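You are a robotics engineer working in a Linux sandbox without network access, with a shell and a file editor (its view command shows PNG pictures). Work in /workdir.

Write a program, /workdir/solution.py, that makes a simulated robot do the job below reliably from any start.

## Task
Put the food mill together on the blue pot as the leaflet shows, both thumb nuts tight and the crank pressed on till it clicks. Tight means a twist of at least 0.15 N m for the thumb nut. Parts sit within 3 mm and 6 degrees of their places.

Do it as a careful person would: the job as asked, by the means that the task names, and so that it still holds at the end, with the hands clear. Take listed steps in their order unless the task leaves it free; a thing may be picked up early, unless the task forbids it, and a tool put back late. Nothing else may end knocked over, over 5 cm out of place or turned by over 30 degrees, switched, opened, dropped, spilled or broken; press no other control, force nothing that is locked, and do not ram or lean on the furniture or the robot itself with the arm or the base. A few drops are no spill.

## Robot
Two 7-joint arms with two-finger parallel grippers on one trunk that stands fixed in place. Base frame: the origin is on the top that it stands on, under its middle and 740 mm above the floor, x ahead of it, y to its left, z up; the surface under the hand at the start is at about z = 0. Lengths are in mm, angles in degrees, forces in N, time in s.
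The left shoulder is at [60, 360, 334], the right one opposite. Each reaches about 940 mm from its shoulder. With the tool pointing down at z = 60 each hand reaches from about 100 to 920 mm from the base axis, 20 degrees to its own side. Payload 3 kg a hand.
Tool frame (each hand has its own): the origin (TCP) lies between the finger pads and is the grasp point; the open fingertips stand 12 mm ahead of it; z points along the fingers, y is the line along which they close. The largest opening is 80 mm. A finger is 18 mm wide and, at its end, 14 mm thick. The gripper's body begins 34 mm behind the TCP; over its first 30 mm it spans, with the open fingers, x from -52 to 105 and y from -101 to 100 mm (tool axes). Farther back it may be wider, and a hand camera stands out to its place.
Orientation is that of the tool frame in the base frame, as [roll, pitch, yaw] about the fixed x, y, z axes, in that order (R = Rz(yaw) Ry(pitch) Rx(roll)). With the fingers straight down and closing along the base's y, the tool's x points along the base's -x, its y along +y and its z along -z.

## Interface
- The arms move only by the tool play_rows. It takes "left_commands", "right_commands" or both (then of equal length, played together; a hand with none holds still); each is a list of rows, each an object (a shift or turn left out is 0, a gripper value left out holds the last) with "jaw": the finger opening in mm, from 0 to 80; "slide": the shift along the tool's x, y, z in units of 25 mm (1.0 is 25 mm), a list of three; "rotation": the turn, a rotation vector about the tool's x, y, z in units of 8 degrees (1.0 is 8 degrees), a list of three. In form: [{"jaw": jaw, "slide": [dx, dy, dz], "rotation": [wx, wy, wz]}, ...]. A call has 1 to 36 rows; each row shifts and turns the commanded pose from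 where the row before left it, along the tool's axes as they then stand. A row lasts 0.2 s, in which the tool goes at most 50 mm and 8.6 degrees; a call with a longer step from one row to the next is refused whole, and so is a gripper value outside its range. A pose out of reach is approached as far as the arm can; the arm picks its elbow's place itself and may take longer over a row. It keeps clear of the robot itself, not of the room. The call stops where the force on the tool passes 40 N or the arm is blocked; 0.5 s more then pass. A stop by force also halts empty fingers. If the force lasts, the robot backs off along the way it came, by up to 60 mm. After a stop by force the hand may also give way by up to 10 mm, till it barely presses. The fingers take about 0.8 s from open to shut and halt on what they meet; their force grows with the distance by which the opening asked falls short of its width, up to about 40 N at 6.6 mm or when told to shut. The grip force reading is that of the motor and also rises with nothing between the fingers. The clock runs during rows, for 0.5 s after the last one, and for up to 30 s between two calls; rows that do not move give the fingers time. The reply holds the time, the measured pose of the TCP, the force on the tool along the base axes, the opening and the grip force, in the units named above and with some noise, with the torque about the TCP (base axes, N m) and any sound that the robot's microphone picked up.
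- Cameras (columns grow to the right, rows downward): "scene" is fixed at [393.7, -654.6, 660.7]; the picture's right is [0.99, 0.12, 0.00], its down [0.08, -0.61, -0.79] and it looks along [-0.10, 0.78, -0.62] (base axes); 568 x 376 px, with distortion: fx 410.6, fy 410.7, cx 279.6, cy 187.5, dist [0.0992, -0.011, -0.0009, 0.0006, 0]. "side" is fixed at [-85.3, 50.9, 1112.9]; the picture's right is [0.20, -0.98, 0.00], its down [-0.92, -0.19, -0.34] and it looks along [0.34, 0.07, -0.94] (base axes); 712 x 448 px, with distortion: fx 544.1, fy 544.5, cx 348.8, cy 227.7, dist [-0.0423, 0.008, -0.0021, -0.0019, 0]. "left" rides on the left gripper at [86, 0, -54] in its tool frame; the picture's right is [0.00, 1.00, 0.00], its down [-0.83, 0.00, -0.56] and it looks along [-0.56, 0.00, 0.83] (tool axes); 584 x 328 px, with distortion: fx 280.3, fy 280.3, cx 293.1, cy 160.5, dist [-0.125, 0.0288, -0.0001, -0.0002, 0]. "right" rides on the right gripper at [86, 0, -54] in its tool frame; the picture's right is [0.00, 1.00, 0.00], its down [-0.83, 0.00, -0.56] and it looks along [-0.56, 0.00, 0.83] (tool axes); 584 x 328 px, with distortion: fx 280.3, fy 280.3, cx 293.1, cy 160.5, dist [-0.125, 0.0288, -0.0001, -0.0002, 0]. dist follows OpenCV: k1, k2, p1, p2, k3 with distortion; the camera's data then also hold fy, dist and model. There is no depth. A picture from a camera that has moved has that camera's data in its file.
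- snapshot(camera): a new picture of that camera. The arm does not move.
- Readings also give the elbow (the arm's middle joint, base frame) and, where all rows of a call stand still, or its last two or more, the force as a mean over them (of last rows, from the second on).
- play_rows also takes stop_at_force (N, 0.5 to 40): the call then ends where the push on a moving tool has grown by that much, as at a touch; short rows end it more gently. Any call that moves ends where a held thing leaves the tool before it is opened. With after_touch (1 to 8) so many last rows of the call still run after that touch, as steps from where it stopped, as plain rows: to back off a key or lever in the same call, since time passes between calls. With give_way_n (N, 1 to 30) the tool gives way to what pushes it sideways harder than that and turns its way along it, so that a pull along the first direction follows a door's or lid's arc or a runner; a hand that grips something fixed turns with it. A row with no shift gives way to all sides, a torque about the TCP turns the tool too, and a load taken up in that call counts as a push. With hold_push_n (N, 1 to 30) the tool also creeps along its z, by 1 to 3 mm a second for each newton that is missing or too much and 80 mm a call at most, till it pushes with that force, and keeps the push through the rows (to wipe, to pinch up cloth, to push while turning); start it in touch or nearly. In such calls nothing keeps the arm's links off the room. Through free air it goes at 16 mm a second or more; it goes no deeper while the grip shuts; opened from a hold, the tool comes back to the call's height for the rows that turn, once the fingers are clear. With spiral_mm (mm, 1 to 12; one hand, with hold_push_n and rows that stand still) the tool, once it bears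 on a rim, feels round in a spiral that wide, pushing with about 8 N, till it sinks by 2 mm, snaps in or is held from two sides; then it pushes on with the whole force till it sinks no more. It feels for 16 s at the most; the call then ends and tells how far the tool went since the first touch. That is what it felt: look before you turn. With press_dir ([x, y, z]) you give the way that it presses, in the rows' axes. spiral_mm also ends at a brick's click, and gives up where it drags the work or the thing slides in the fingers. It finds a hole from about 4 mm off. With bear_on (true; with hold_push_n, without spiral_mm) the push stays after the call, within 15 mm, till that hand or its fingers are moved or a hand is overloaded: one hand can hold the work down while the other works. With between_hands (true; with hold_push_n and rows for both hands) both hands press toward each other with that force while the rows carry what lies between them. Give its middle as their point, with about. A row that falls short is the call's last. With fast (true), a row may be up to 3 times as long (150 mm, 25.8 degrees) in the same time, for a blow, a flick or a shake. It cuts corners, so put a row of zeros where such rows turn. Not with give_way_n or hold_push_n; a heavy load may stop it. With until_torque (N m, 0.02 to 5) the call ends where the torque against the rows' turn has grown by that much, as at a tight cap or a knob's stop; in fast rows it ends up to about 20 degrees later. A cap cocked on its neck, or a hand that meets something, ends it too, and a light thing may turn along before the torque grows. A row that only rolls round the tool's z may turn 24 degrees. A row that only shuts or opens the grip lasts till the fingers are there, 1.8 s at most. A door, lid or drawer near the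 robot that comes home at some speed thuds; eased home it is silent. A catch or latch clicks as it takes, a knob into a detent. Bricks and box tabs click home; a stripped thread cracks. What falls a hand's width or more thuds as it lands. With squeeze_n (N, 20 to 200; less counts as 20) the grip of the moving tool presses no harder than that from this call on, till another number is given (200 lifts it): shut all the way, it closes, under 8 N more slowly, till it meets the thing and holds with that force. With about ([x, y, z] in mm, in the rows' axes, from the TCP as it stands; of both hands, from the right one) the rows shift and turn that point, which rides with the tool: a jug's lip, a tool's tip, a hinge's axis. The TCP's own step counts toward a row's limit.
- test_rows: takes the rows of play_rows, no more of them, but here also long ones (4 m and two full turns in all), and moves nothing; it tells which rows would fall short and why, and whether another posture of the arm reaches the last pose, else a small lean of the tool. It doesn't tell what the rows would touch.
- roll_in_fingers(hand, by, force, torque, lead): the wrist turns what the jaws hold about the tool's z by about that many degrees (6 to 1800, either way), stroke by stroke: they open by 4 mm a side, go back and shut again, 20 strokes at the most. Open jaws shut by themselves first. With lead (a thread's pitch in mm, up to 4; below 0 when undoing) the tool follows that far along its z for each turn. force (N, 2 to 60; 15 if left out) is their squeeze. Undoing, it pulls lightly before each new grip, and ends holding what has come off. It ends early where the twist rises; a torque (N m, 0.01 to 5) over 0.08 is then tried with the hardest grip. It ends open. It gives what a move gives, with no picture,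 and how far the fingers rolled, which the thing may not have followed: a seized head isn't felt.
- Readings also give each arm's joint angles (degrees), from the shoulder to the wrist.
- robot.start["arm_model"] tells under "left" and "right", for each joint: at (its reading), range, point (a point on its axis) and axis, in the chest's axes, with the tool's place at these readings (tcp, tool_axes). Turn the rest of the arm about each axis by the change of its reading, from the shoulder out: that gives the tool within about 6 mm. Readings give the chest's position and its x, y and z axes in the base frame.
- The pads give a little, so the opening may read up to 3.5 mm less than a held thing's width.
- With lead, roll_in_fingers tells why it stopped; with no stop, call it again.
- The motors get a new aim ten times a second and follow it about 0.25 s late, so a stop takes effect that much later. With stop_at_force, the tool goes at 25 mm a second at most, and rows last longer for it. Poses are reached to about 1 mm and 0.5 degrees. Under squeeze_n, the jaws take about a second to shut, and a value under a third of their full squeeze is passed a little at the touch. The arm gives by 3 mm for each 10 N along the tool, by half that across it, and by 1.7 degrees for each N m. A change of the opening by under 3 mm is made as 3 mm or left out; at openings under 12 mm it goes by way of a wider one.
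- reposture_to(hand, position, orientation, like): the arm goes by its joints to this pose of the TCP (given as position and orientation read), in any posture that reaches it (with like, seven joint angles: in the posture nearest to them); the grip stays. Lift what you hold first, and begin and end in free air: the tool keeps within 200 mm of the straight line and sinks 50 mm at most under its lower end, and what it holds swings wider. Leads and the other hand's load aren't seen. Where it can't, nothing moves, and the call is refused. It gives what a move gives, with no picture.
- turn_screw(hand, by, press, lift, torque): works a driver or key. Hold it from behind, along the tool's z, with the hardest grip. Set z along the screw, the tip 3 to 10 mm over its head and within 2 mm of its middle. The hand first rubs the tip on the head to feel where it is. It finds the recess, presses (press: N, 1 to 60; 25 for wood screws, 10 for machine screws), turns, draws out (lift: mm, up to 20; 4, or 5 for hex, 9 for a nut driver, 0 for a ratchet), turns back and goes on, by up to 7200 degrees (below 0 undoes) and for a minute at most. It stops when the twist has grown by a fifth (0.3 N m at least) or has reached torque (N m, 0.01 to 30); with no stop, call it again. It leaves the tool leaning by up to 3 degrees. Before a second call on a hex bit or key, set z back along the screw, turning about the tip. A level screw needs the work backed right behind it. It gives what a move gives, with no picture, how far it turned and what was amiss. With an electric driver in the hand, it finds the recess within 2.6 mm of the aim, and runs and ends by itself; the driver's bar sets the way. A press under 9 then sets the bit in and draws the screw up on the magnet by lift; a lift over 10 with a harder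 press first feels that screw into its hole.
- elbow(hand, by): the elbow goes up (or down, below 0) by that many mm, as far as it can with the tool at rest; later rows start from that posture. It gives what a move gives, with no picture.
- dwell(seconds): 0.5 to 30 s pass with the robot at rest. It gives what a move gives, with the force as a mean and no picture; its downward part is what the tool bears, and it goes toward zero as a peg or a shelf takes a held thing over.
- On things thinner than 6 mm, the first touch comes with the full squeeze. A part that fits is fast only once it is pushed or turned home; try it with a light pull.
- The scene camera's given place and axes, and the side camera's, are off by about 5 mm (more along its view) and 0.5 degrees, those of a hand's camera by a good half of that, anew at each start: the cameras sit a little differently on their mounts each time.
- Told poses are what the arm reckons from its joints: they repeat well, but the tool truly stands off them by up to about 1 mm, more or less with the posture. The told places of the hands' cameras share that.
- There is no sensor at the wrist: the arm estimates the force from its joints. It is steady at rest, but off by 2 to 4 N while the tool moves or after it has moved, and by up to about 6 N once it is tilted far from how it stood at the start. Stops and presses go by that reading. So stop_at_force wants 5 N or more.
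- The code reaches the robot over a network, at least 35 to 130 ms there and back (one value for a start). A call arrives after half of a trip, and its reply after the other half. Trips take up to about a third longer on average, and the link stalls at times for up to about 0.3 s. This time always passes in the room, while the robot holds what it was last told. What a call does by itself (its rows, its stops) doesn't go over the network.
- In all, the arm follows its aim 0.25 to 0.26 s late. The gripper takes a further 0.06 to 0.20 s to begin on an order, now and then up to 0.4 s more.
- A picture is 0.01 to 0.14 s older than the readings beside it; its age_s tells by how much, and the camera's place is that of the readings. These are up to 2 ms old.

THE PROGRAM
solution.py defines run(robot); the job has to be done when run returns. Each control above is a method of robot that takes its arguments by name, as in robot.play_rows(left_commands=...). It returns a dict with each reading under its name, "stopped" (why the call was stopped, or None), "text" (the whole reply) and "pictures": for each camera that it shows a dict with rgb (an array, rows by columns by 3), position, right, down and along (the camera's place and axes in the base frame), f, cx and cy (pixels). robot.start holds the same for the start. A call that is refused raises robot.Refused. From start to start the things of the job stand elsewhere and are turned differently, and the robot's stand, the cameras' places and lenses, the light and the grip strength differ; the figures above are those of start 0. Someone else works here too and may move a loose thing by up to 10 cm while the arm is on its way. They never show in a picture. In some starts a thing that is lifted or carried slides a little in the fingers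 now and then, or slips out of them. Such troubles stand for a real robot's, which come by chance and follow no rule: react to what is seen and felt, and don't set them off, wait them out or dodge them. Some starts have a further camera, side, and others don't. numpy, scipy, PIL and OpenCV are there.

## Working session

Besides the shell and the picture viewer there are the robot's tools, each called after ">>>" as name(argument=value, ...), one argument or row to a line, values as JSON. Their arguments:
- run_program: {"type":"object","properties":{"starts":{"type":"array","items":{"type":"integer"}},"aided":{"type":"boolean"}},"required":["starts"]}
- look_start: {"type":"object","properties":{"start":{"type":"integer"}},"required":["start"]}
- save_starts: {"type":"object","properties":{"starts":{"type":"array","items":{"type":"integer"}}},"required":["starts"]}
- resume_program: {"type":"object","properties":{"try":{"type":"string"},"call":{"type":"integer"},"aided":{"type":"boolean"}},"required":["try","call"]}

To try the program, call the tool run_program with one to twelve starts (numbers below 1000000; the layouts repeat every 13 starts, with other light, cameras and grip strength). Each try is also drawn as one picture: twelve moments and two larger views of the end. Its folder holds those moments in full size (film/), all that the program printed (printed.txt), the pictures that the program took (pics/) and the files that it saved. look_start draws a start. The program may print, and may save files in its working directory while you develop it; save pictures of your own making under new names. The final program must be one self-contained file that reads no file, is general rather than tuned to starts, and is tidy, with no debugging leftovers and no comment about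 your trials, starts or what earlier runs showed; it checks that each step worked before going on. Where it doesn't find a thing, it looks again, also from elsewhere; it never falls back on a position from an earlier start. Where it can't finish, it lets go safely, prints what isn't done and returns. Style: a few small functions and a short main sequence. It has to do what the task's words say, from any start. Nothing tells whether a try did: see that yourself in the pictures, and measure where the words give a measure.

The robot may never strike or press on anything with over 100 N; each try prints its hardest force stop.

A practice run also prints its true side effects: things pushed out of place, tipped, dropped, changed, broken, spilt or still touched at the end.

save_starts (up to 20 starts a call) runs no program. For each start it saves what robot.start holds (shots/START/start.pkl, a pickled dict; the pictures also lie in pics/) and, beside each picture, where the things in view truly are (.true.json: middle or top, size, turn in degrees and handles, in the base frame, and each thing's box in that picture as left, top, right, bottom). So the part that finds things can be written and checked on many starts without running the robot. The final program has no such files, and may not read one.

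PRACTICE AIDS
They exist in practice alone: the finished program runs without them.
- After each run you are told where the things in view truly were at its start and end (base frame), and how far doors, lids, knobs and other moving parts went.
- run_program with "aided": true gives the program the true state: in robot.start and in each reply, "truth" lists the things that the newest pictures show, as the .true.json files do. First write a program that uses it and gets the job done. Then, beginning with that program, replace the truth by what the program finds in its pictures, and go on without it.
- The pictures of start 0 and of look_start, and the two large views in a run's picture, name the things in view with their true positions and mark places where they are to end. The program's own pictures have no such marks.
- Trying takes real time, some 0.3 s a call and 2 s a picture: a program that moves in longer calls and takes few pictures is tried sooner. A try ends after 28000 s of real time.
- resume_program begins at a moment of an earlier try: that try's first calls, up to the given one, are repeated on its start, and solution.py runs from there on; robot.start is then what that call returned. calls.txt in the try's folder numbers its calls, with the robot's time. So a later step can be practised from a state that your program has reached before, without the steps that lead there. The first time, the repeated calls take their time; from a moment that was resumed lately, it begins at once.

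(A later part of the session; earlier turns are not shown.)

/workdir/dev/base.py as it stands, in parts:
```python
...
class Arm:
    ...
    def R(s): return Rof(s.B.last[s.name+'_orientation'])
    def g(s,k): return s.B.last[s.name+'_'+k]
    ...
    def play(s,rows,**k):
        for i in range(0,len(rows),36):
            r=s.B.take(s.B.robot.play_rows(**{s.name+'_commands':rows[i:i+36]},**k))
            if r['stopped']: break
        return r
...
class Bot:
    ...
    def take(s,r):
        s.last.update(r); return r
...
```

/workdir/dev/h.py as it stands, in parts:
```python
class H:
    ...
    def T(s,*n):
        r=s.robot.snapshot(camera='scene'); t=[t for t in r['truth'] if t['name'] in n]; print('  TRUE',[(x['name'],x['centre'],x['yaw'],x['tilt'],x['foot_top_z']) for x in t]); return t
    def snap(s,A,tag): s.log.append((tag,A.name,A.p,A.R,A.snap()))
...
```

```bash
cd /workdir; ls; ls dev runs; cat dev/base.py; cat dev/h.py
```

```text
dev
pics
runs
shots
solution.py
start0
v
dev:
base.py
dump.py
e1.py
e2.py
e3.py
e4.py
e5.py
e6.py
h.py
meas.py
mont.py

runs:
002_start0
003_start1
005_start11
006_start1
007_start1
008_start1
009_start1
import numpy as np, pickle
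from scipy.spatial.transform import Rotation as Rot
np.set_printoptions(precision=1, suppress=True, linewidth=160)
def Rof(rpy): return Rot.from_euler('xyz', rpy, degrees=True).as_matrix()
def Rz(a): return Rot.from_euler('z', a, degrees=True).as_matrix()
def Ry(a): return Rot.from_euler('y', a, degrees=True).as_matrix()
def Rx(a): return Rot.from_euler('x', a, degrees=True).as_matrix()
DOWN=np.diag([-1.,1,-1])
def down(yaw): return Rz(yaw)@DOWN
CAMP=np.array([86.,0,-54]); CAMA=np.array([-0.5628,0,0.8266])
class Arm:
    def __init__(s, B, name): s.B=B; s.name=name
    @property
    def p(s): return np.array(s.B.last[s.name+'_position'])
    @property
    def R(s): return Rof(s.B.last[s.name+'_orientation'])
    def g(s,k): return s.B.last[s.name+'_'+k]
    def rows(s,p,R=None,step=40,astep=8,jaw=None):
        p0,R0=s.p,s.R
        R=R0 if R is None else R
        d=np.array(p,float)-p0; w=Rot.from_matrix(R0.T@R).as_rotvec(degrees=True)
        n=max(1,int(np.ceil(max(np.linalg.norm(d)/step,np.linalg.norm(w)/astep))))
        rows=[]
        for i in range(n):
            Ri=R0@Rot.from_rotvec(w*i/n,degrees=True).as_matrix()
            r={'slide':(Ri.T@d/n/25).tolist(),'rotation':(w/n/8).tolist()}
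            if jaw is not None: r['jaw']=jaw
            rows.append(r)
        return rows
    def play(s,rows,**k):
        for i in range(0,len(rows),36):
            r=s.B.take(s.B.robot.play_rows(**{s.name+'_commands':rows[i:i+36]},**k))
            if r['stopped']: break
        return r
    def go(s,p,R=None,step=40,astep=8,jaw=None,**k):
        r=s.play(s.rows(p,R,step,astep,jaw),**k)
        print(s.name,'go',np.array(p,float),'->',s.p,s.g('orientation'),'F',s.g('contact_force'),'open',s.g('opening'),'t',r['t'],r['stopped'] or '', 'pics',list(r.get('pictures',{})))
        return r
    def jaw(s,j,n=1,**k):
        r=s.play([{'jaw':j}]*n,**k); print(s.name,'jaw',j,s.g('opening'),s.g('grip_force'),s.p,s.g('contact_force')); return r
    def snap(s): return s.B.snap(s.name)
    def view(s,target,dist,R):
        """camera looks at target from dist with tool orientation R"""
        return s.go(np.array(target,float)-R@(CAMP+CAMA*dist),R)
class Bot:
    def __init__(s,robot):
        s.robot=robot; s.last=dict(robot.start); s.L=Arm(s,'left'); s.R=Arm(s,'right'); s.n=0
    def take(s,r):
        s.last.update(r); return r
    def snap(s,cam):
        r=s.robot.snapshot(camera=cam); s.take(r); return r['pictures'][cam]
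class H:
    def __init__(s,robot):
        s.robot=robot; s.B=Bot(robot); s.log=[]
    def T(s,*n):
        r=s.robot.snapshot(camera='scene'); t=[t for t in r['truth'] if t['name'] in n]; print('  TRUE',[(x['name'],x['centre'],x['yaw'],x['tilt'],x['foot_top_z']) for x in t]); return t
    def snap(s,A,tag): s.log.append((tag,A.name,A.p,A.R,A.snap()))
    def extra(s,r): print('  >>',[l for l in r['text'].split('\n') if not l.startswith(('left','right','chest','t:'))], r.get('left_mean force'), r.get('right_mean force'), [k for k in r if k not in s.robot.start])
    def fine(s,A,p,Rg):
        for i in range(3):
            if np.linalg.norm(A.p-p)<.5: break
            A.play(A.rows(p,Rg))
    def pick(s,A,g,Rg,jaw,**k):
        g=np.array(g,float); A.go([*g[:2],230],Rg,jaw=jaw); A.go(g+[0,0,25],Rg); s.fine(A,g+[0,0,25],Rg); A.go(g,Rg,step=8); s.fine(A,g,Rg); A.jaw(0,**k); A.go([*g[:2],230],Rg,step=25)
    def over(s,A,g,Rg):
        g=np.array(g,float); A.go([*g[:2],A.p[2]],Rg); A.go(g,Rg,step=20); s.fine(A,g,Rg)
    def test(s,A,poses):
        p0,R0=A.p,A.R; rows=[]
        for p,Rv in poses:
            p=np.array(p,float); rows.append({'slide':(R0.T@(p-p0)/25).tolist(),'rotation':(Rot.from_matrix(R0.T@Rv).as_rotvec(degrees=True)/8).tolist()}); p0,R0=p,Rv
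        return s.robot.test_rows(**{A.name+'_commands':rows})['text']
```

```bash
cd /workdir; cat dev/e6.py; cat dev/meas.py
```

```text
def run(robot):
    h=H(robot); B=h.B; L,R=B.L,B.R; T,snap,pick,over=h.T,h.snap,h.pick,h.over
    C=np.array([405.5,168,0.]); py=-77
    ax=np.array([244,-284,0])+Rz(62)@(Rz(-38)@[418.03-422,0,0])
    R.go([500,-400,350],down(0)); R.go([300,-750,400],down(-60)); print(R.g('joint angles'))
    L.go([450,100,300],down(-60)); print(L.g('joint angles'))
    for yaw in (-158,-120,-90,-30,22):
        print('TEST',yaw,h.test(L,[([*ax[:2],230],down(yaw)),([*ax[:2],82],down(yaw))])[:150])
    pick(L,ax+[0,0,82],down(-158),35); snap(L,'paddle'); T('mill paddle'); print(L.g('joint angles'))
    L.go([*ax[:2],260])
    over(L,C+[0,0,175],down(-30)); snap(L,'paddle'); T('mill paddle'); print(L.g('joint angles'))
    r=L.go(C+[0,0,140],down(-30),step=2,stop_at_force=6); T('mill paddle','sieve disc'); snap(L,'paddle')
    L.jaw(30); L.go(C+[0,0,220]); T('mill paddle'); snap(L,'paddle')
    L.go([400,450,350],down(0)); R.go([500,-400,350],down(0))
    pick(R,[298.5,-46.3,15],down(40),35)
    over(R,C+[0,0,190],down(40)); snap(R,'spacer')
    r=R.go(C+[0,0,144],down(40),step=3,stop_at_force=6); snap(R,'spacer')
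    R.jaw(30); R.go(C+[0,0,220]); T('spacer sleeve','mill paddle'); snap(R,'spacer')
    pick(R,[415.8,-89,27],down(100.5),45)
    over(R,C+[0,0,185],down(103)); T('cross bar')
    r=R.go(C+[0,0,140],down(103),step=3,stop_at_force=6); T('cross bar')
    R.jaw(45); R.go(C+[0,0,220]); T('cross bar','mill paddle'); snap(R,'bar')
    pick(R,[493.8,-4.3,15],down(110),45)
    S=C+Rz(py)@[98,0,0]
    over(R,S+[0,0,176],down(13)); snap(R,'nut')
    r=R.go(S+[0,0,155],down(13),step=2,stop_at_force=6); snap(R,'nut'); T('thumb nut')
    pickle.dump(h.log,open('e6.pkl','wb'))
import numpy as np, cv2, pickle, glob
from scipy.spatial.transform import Rotation as Rot
from scipy.optimize import least_squares
from scipy.ndimage import map_coordinates
np.set_printoptions(precision=2, suppress=True, linewidth=160)
def load(n): return pickle.load(open(sorted(glob.glob(f'/workdir/runs/*/{n}.pkl'))[-1],'rb'))
def cam(pic,fix):
    R=np.c_[pic['right'],pic['down'],pic['along']]
    return pic['position']+R@fix[:3], R@Rot.from_rotvec(fix[3:],degrees=True).as_matrix()
def proj(pic,fix,P):
    e,R=cam(pic,fix); c=(P-e)@R; x=c[:,0]/c[:,2]; y=c[:,1]/c[:,2]; r=x*x+y*y; k1,k2,p1,p2,k3=pic['dist']; s=1+k1*r+k2*r*r
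    return np.c_[pic['f']*(x*s+2*p1*x*y+p2*(r+2*x*x))+pic['cx'], pic['fy']*(y*s+p1*(r+2*y*y)+2*p2*x*y)+pic['cy']]
def ray(pic,fix,uv):
    K=np.array([[pic['f'],0,pic['cx']],[0,pic['fy'],pic['cy']],[0,0,1]])
    x=cv2.undistortPoints(np.array(uv,float).reshape(-1,1,2),K,pic['dist']).reshape(-1,2); e,R=cam(pic,fix)
    return e,np.c_[x,np.ones(len(x))]@R.T
def tri(obs):
    A=np.zeros((3,3));b=np.zeros(3)
    for pic,fix,uv in obs:
        e,d=ray(pic,fix,[uv]); d=d[0]/np.linalg.norm(d[0]); M=np.eye(3)-np.outer(d,d); A+=M; b+=M@e
    return np.linalg.solve(A,b)
def ring(r,z,c=(0,0),n=60,a0=0,a1=360):
    a=np.radians(np.linspace(a0,a1,n,endpoint=False)); return np.c_[c[0]+r*np.cos(a),c[1]+r*np.sin(a),np.full(n,z)],np.c_[-np.sin(a),np.cos(a),0*a]
def seg(a,b,n=10):
    a=np.array(a,float);b=np.array(b,float); t=np.linspace(.1,.9,n)[:,None]; return a+(b-a)*t,np.tile((b-a)/np.linalg.norm(b-a),(n,1))
def sil(r,z0,z1,eye,c=(0,0),n=10):
    d=np.array(eye[:2])-c; L=np.linalg.norm(d); a=np.arctan2(d[1],d[0]); h=np.arccos(min(r/L,1)); o=[]
    for s in(1,-1):
        x,y=c[0]+r*np.cos(a+s*h),c[1]+r*np.sin(a+s*h); o.append(seg((x,y,z0),(x,y,z1),n))
    return o
def far(r,z,eye,c=(0,0),n=24,half=80):
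    a=np.degrees(np.arctan2(eye[1]-c[1],eye[0]-c[0]))+180; return ring(r,z,c,n,a-half,a+half)
def near(r,z,eye,c=(0,0),n=24,half=75):
    a=np.degrees(np.arctan2(eye[1]-c[1],eye[0]-c[0])); return ring(r,z,c,n,a-half,a+half)
def edges(img,uv,n,rng):
    s=np.arange(-rng-1,rng+1.01,.25); pts=uv[:,None]+s[None,:,None]*n[:,None]
    prof=np.stack([map_coordinates(img[...,c],[pts[...,1],pts[...,0]],order=1,mode='nearest') for c in range(3)],-1)
    g=np.linalg.norm(prof[:,4:]-prof[:,:-4],axis=-1); s=s[2:-2]
    pk=(g[:,1:-1]>=g[:,2:])&(g[:,1:-1]>g[:,:-2]); w=g[:,1:-1]*pk*np.exp(-.5*(s[1:-1]/rng)**2*2); i=w.argmax(1)+1; k=np.arange(len(uv))
    den=g[k,i-1]-2*g[k,i]+g[k,i+1]; off=s[i]+.125*(g[k,i-1]-g[k,i+1])/np.minimum(den,-1e-6)
    return off,w.max(1)
def fit(model,p0,pics,free,prior={},ranges=(6,4,3,2,1.5,1.5),out=None,scale=2,thr=5):
    """model(p,eye,i)->(curves in object frame); p has x,y,yaw,(optional tz,rx,ry), c0..c5"""
    p=dict(p0)
    for k in 'c0 c1 c2 c3 c4 c5 tz rx ry yaw'.split(): p.setdefault(k,0.)
    imgs=[cv2.GaussianBlur(q['rgb'].astype(np.float32),(0,0),.6) for q in pics]
    def uvs(p,i):
        fix=np.array([p[f'c{k}'] for k in range(6)]); R=Rot.from_euler('xyz',[p['rx'],p['ry'],p['yaw']],degrees=True).as_matrix(); t=np.array([p['x'],p['y'],p['tz']])
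        cs=model(p,(cam(pics[i],fix)[0]-t)@R,i); P=np.vstack([c[0] for c in cs])@R.T+t; T=np.vstack([c[1] for c in cs])@R.T
        uv=proj(pics[i],fix,P); d=proj(pics[i],fix,P+.1*T)-uv; d/=np.linalg.norm(d,axis=1,keepdims=True)+1e-9
        return uv,np.c_[-d[:,1],d[:,0]]
    for rng in ranges:
        obs=[]
        for i in range(len(pics)):
            uv,n=uvs(p,i); off,g=edges(imgs[i],uv,n,rng); ok=(g>thr)&(uv>3).all(1)&(uv[:,0]<580)&(uv[:,1]<324)
            obs.append((uv+off[:,None]*n,n,ok*np.minimum(g/15,1)))
        def res(x):
            q=dict(p); q.update(zip(free,x))
            return np.concatenate([((uvs(q,i)[0]-o[0])*o[1]).sum(1)*o[2] for i,o in enumerate(obs)]+[[(q[k]-m)/s*.5 for k,(m,s) in prior.items()]])
        r=least_squares(res,[p[k] for k in free],loss='cauchy',f_scale=.5); p.update(zip(free,r.x))
    sd=np.sqrt(np.diag(np.linalg.pinv(r.jac.T@r.jac)))*.5
    print(' '.join(f'{k}={p[k]:.2f}({s:.2f})' for k,s in zip(free,sd)),'| med',np.median(np.abs(r.fun[r.fun!=0])).round(2))
    if out:
        for i,q in enumerate(pics):
            im=cv2.resize(q['rgb'][...,::-1],None,fx=scale,fy=scale,interpolation=cv2.INTER_CUBIC)
            for u,w in zip(uvs(p,i)[0],obs[i][2]):
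                if np.abs(u).max()<2000: cv2.circle(im,tuple(np.int32((u+.5)*scale-.5+.5)),1,(0,255,0) if w>0 else (255,0,255),-1)
            cv2.imwrite(f'/workdir/v/{out}_{i}.png',im)
    return p
CAL=['c0','c1','c2','c3','c4','c5']; CP={k:(0,3 if k in CAL[:3] else .3) for k in CAL}
```

View /workdir/start0/pics/000_scene.png

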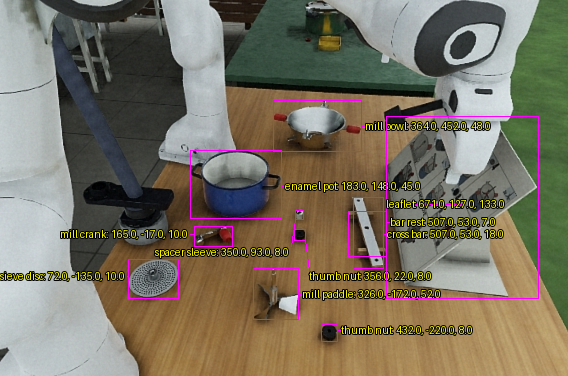

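```bash
cd /workdir; ls runs/009_start1 runs/009_start1/film; tail -30 runs/009_start1/printed.txt; tail -5 runs/009_start1/calls.txt; cat shots/1/pics/*scene*.true.json | head -c 3000
```

```text
runs/009_start1:
calls.txt
e6.pkl
film
film.png
pics
printed.txt
solution.py

runs/009_start1/film:
00_61s.png
01_72s.png
02_83s.png
03_94s.png
04_100s.png
05_108s.png
06_129s.png
07_139s.png
08_149s.png
09_156s.png
10_174s.png
11_177s.png
right jaw 0 17.0 40.3 [298.  -46.1  14.6] [0.3, 0.1, 0.0]
right go [298.5 -46.3 230. ] -> [297.6 -47.6 229.6] [180.0, 0.2, -140.0] F [-0.2, 0.4, -0.9] open 17.0 t 121.0  pics []
right go [405.5 168.  229.6] -> [406.6 168.4 229.8] [180.0, 0.2, -140.1] F [-1.0, 0.2, 0.0] open 17.0 t 123.1  pics []
right go [405.5 168.  190. ] -> [405.7 167.2 190.2] [180.0, 0.1, -140.1] F [-0.1, 1.0, 0.5] open 17.0 t 124.1  pics []
right go [405.5 168.  144. ] -> [405.2 168.  143.4] [179.8, -0.4, -139.6] F [-0.7, 1.0, -0.3] open 17.0 t 128.8  pics []
right jaw 30 29.8 0.1 [405.2 168.  143.5] [-0.7, 1.0, -0.2]
right go [405.5 168.  220. ] -> [404.4 169.1 218.4] [179.8, -0.4, -139.6] F [0.4, 1.2, -0.5] open 29.8 t 131.6  pics []
  TRUE [('mill paddle', [402.0, 170.0, 120.0], -171.0, 0, [67.0, 172.0]), ('spacer sleeve', [404.0, 168.0, 126.0], -28.0, 0, [118.0, 134.0])]
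right go [415.8 -89.  230. ] -> [414.5 -89.9 231.6] [-179.7, 0.1, -79.5] F [0.9, 0.4, 0.2] open 44.8 t 134.1  pics []
right go [415.8 -89.   52. ] -> [416.1 -89.9  53.2] [179.8, -0.5, -79.6] F [1.0, 0.5, -0.1] open 44.8 t 136.4  pics []
right go [415.8 -89.   27. ] -> [415.8 -90.1  27. ] [179.8, 0.0, -79.1] F [0.4, 0.8, -0.7] open 44.8 t 139.4  pics []
right jaw 0 23.7 41.3 [416.2 -88.9  26.8] [-0.5, 1.1, -0.2]
right go [415.8 -89.  230. ] -> [416.2 -89.2 230.3] [179.8, 0.1, -79.6] F [0.2, 0.3, -1.9] open 23.7 t 146.2  pics []
right go [405.5 168.  230.3] -> [404.7 168.3 229.3] [-179.9, -0.1, -77.0] F [1.0, -0.1, -1.4] open 23.7 t 148.2  pics []
right go [405.5 168.  185. ] -> [405.2 168.  185.1] [-179.9, -0.1, -77.0] F [0.2, 1.0, -1.6] open 23.7 t 149.4  pics []
  TRUE [('cross bar', [405.0, 168.0, 173.0], -77.0, 0, [169.0, 178.0])]
right go [405.5 168.  140. ] -> [405.  168.4 150.2] [-179.9, 0.0, -77.0] F [1.0, -0.3, -0.6] open 23.7 t 153.1 stopped in row 15 (right hand): the force on the tool changed by as much as was asked; the commanded pose now lies on the row's line, as far along as the tool got pics []
  TRUE [('cross bar', [405.0, 169.0, 139.0], -77.0, 0, [135.0, 143.0])]
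right jaw 45 44.5 0.1 [405.  168.4 150.2] [1.1, -0.1, -0.7]
right go [405.5 168.  220. ] -> [406.1 167.7 220.3] [179.7, 0.1, -76.9] F [0.3, 0.7, -0.3] open 44.5 t 155.5  pics []
  TRUE [('mill paddle', [402.0, 170.0, 120.0], -171.0, 0, [67.0, 172.0]), ('cross bar', [405.0, 169.0, 139.0], -77.0, 0, [135.0, 143.0])]
right go [493.8  -4.3 230. ] -> [494.4  -4.5 229.8] [-179.8, -0.1, -70.1] F [0.1, 1.6, -0.9] open 44.5 t 157.5  pics []
right go [493.8  -4.3  40. ] -> [493.4  -4.6  40. ] [179.8, 0.2, -69.6] F [0.3, -0.2, -0.7] open 44.5 t 159.1  pics []
right go [493.8  -4.3  15. ] -> [493.4  -3.4  15.2] [-179.6, 0.2, -70.1] F [0.5, -0.5, -1.5] open 44.5 t 161.3  pics []
right jaw 0 25.0 40.5 [493.5  -4.4  16.3] [-0.6, 0.1, -0.6]
right go [493.8  -4.3 230. ] -> [493.9  -4.  228.9] [179.9, -0.2, -70.1] F [0.2, 0.1, -1.7] open 24.0 t 167.5  pics []
right go [427.5  72.5 228.9] -> [427.9  72.8 229.4] [179.9, -0.1, -166.6] F [0.8, 0.2, -0.2] open 24.0 t 170.8  pics []
right go [427.5  72.5 176. ] -> [427.9  72.  175.4] [-180.0, -0.1, -167.2] F [0.8, 1.2, 0.2] open 24.0 t 172.0  pics []
right go [427.5  72.5 155. ] -> [427.4  72.1 165.5] [-179.9, -0.1, -166.6] F [0.1, 0.3, -0.3] open 24.0 t 176.7 stopped in row 8 (right hand): the force on the tool changed by as much as was asked; the commanded pose now lies on the row's line, as far along as the tool got pics []
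  TRUE [('thumb nut', [202.0, 157.0, 8.0], -1.0, 0, [0.0, 16.0]), ('thumb nut', [427.0, 72.0, 157.0], -58.0, 0, [149.0, 165.0])]
143 174.4 s play_rows
144 174.5 s snapshot
145 176.7 s play_rows
146 176.8 s snapshot
147 176.9 s snapshot
{"time_s": 0.0, "things": [{"name": "enamel pot", "centre": [405.0, 168.0, 45.0], "size": [164.0, 235.0, 90.0], "yaw": -77.0, "tilt": 0, "foot_top_z": [0.0, 90.0], "box": [222, 160, 295, 215]}, {"name": "mill bowl", "centre": [305.0, 513.0, 48.0], "size": [222.0, 268.0, 95.0], "yaw": 21.0, "tilt": 0, "foot_top_z": [0.0, 95.0], "box": [207, 242, 299, 347]}, {"name": "sieve disc", "centre": [158.0, -7.0, 10.0], "size": [97.0, 97.0, 19.0], "yaw": -74.0, "tilt": 0, "foot_top_z": [0.0, 19.0], "box": [328, 165, 356, 186]}, {"name": "mill paddle", "centre": [244.0, -284.0, 52.0], "size": [87.0, 90.0, 104.0], "yaw": 62.0, "tilt": 0, "foot_top_z": [0.0, 105.0], "box": [324, 103, 344, 130]}, {"name": "spacer sleeve", "centre": [299.0, -46.0, 8.0], "size": [18.0, 17.0, 16.0], "yaw": -23.0, "tilt": 0, "foot_top_z": [0.0, 17.0], "box": [303, 156, 309, 162]}, {"name": "cross bar", "centre": [416.0, -89.0, 18.0], "size": [224.0, 24.0, 8.0], "yaw": -79.0, "tilt": 0, "foot_top_z": [14.0, 22.0], "box": [272, 125, 284, 166]}, {"name": "thumb nut", "centre": [202.0, 157.0, 8.0], "size": [26.0, 25.0, 16.0], "yaw": -1.0, "tilt": 0, "foot_top_z": [0.0, 16.0], "box": [316, 202, 325, 209]}, {"name": "thumb nut", "centre": [494.0, -4.0, 8.0], "size": [26.0, 25.0, 16.0], "yaw": 20.0, "tilt": 0, "foot_top_z": [0.0, 16.0], "box": [247, 153, 255, 159]}, {"name": "mill crank", "centre": [304.0, -183.0, 10.0], "size": [78.0, 22.0, 39.0], "yaw": 0.0, "tilt": 91, "foot_top_z": [-3.0, 23.0], "box": [302, 130, 322, 143]}, {"name": "leaflet", "centre": [689.0, 239.0, 133.0],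 "size": [420.0, 193.0, 265.0], "yaw": -83.0, "tilt": 0, "foot_top_z": [0.0, 265.0], "box": [89, 85, 217, 253]}, {"name": "bar rest", "centre": [416.0, -89.0, 7.0], "size": [130.0, 60.0, 14.0], "yaw": -79.0, "tilt": 0, "foot_top_z": [0.0, 14.0], "box": [269, 134, 287, 160]}]}
```

```bash
cd /workdir; cat > dev/e7.py <<'EOF'
def run(robot):
    h=H(robot); B=h.B; L,R=B.L,B.R; T,snap,pick,over=h.T,h.snap,h.pick,h.over
    print(list(robot.start))
    R.play([{}])
    print(R.p,R.g('joint angles'))
    for i in range(4):
        r=B.take(robot.roll_in_fingers(hand='right',by=1800,force=15,torque=0.3,lead=1.0))
        print(r['text']); T('thumb nut','mill bowl','enamel pot','cross bar')
        snap(R,'nut')
        if r['stopped']: break
    pickle.dump(h.log,open('e7.pkl','wb'))
EOF
cat dev/base.py dev/h.py dev/e7.py > solution.py
```

```text
(no output)
```

>>> resume_program(
  try="009_start1",
  call=145,
  aided=true,
)

```text
start 1: the program ran to its end; ended at 177 s after 4 calls; force stops 3, the hardest at 46 N; side effects: none; picture: runs/010_start1/film.png
truly, at the start (base frame, mm): enamel pot middle [405.0, 168.0, 45.0], turned -77.0 degrees; mill bowl middle [305.0, 513.0, 48.0], turned 21.0 degrees; sieve disc middle [158.0, -7.0, 10.0], turned -74.0 degrees; mill paddle middle [244.0, -284.0, 52.0], turned 62.0 degrees; spacer sleeve middle [299.0, -46.0, 8.0], turned -23.0 degrees; cross bar middle [416.0, -89.0, 18.0], turned -79.0 degrees; thumb nut middle [202.0, 157.0, 8.0], turned -1.0 degrees; thumb nut middle [494.0, -4.0, 8.0], turned 20.0 degrees; mill crank middle [304.0, -183.0, 10.0], turned 0.0 degrees; leaflet middle [689.0, 239.0, 133.0], turned -83.0 degrees; bar rest middle [416.0, -89.0, 7.0], turned -79.0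 degrees
truly, at the end (base frame, mm): enamel pot middle [405.0, 172.0, 45.0], turned -77.0 degrees; mill bowl middle [407.0, 184.0, 113.0], turned -73.0 degrees; sieve disc middle [415.0, 200.0, 83.0], turned -73.0 degrees; mill paddle middle [359.0, -108.0, 17.0], turned 123.0 degrees; spacer sleeve middle [299.0, -46.0, 8.0], turned -23.0 degrees; cross bar middle [417.0, -88.0, 18.0], turned -79.0 degrees; thumb nut middle [202.0, 157.0, 8.0], turned -1.0 degrees; thumb nut middle [494.0, -4.0, 8.0], turned 20.0 degrees; mill crank middle [310.0, -181.0, 10.0], turned 3.0 degrees; leaflet middle [689.0, 239.0, 133.0], turned -83.0 degrees; bar rest middle [421.0, -88.0, 7.0], turned -79.0 degrees
['stopped', 'text', 't', 'left_position', 'left_orientation', 'left_contact_force', 'left_ft_torque', 'left_opening', 'left_grip_force', 'left_joint angles', 'left_elbow', 'right_position', 'right_orientation', 'right_contact_force', 'right_ft_torque', 'right_opening', 'right_grip_force', 'right_joint angles', 'right_elbow', "right joints allow a turn about the tool's z of", 'chest position', 'chest axes', 'stops so far', 'truth', 'pictures', 'arm_model']
[501.7 164.7 196.4] [94.5, 51.7, -60.7, 89.1, 48.4, 69.8, 36.2]
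t: 176.4
left_position: [576.7, -107.1, 338.2]
left_orientation: [-179.9, 0.2, 94.6]
left_contact_force: [0.0, -1.8, 0.9]
left_mean force: [0.02, -1.73, 0.92]
left_ft_torque: [0.23, -0.15, -0.08]
left_opening: 30.1
left_grip_force: 0.1
left_joint angles: [8.0, 35.1, 47.1, 79.0, -25.5, 76.7, -29.8]
left_elbow: [276.9, 268.0, 560.1]
right_position: [501.8, 164.7, 196.4]
right_orientation: [-179.6, -1.9, 167.9]
right_contact_force: [1.3, 0.1, 0.4]
right_mean force: [1.29, 0.17, 0.43]
right_ft_torque: [-0.09, 0.28, 0.04]
right_opening: 0.0
right_grip_force: 29.6
right_joint angles: [94.5, 51.7, -60.7, 89.1, 48.4, 69.8, 36.2]
right_elbow: [110.0, -82.1, 498.0]
chest position: [0.1, -0.1, 334.0]
chest axes: [[1.0, 0.0, 0.0], [0.0, 1.0, 0.0], [0.0, 0.0, 1.0]]
stops so far: 4, the hardest at 46 N
fingers rolled: 0.0
strokes: 0
stopped: the jaws are shut, and hold nothing
  TRUE [('enamel pot', [405.0, 172.0, 45.0], -77.0, 0, [0.0, 90.0]), ('mill bowl', [407.0, 184.0, 113.0], -73.0, 33, [-19.0, 246.0]), ('cross bar', [417.0, -88.0, 18.0], -79.0, 0, [14.0, 22.0]), ('thumb nut', [202.0, 157.0, 8.0], -1.0, 0, [0.0, 16.0]), ('thumb nut', [494.0, -4.0, 8.0], 20.0, 0, [0.0, 16.0])]
```

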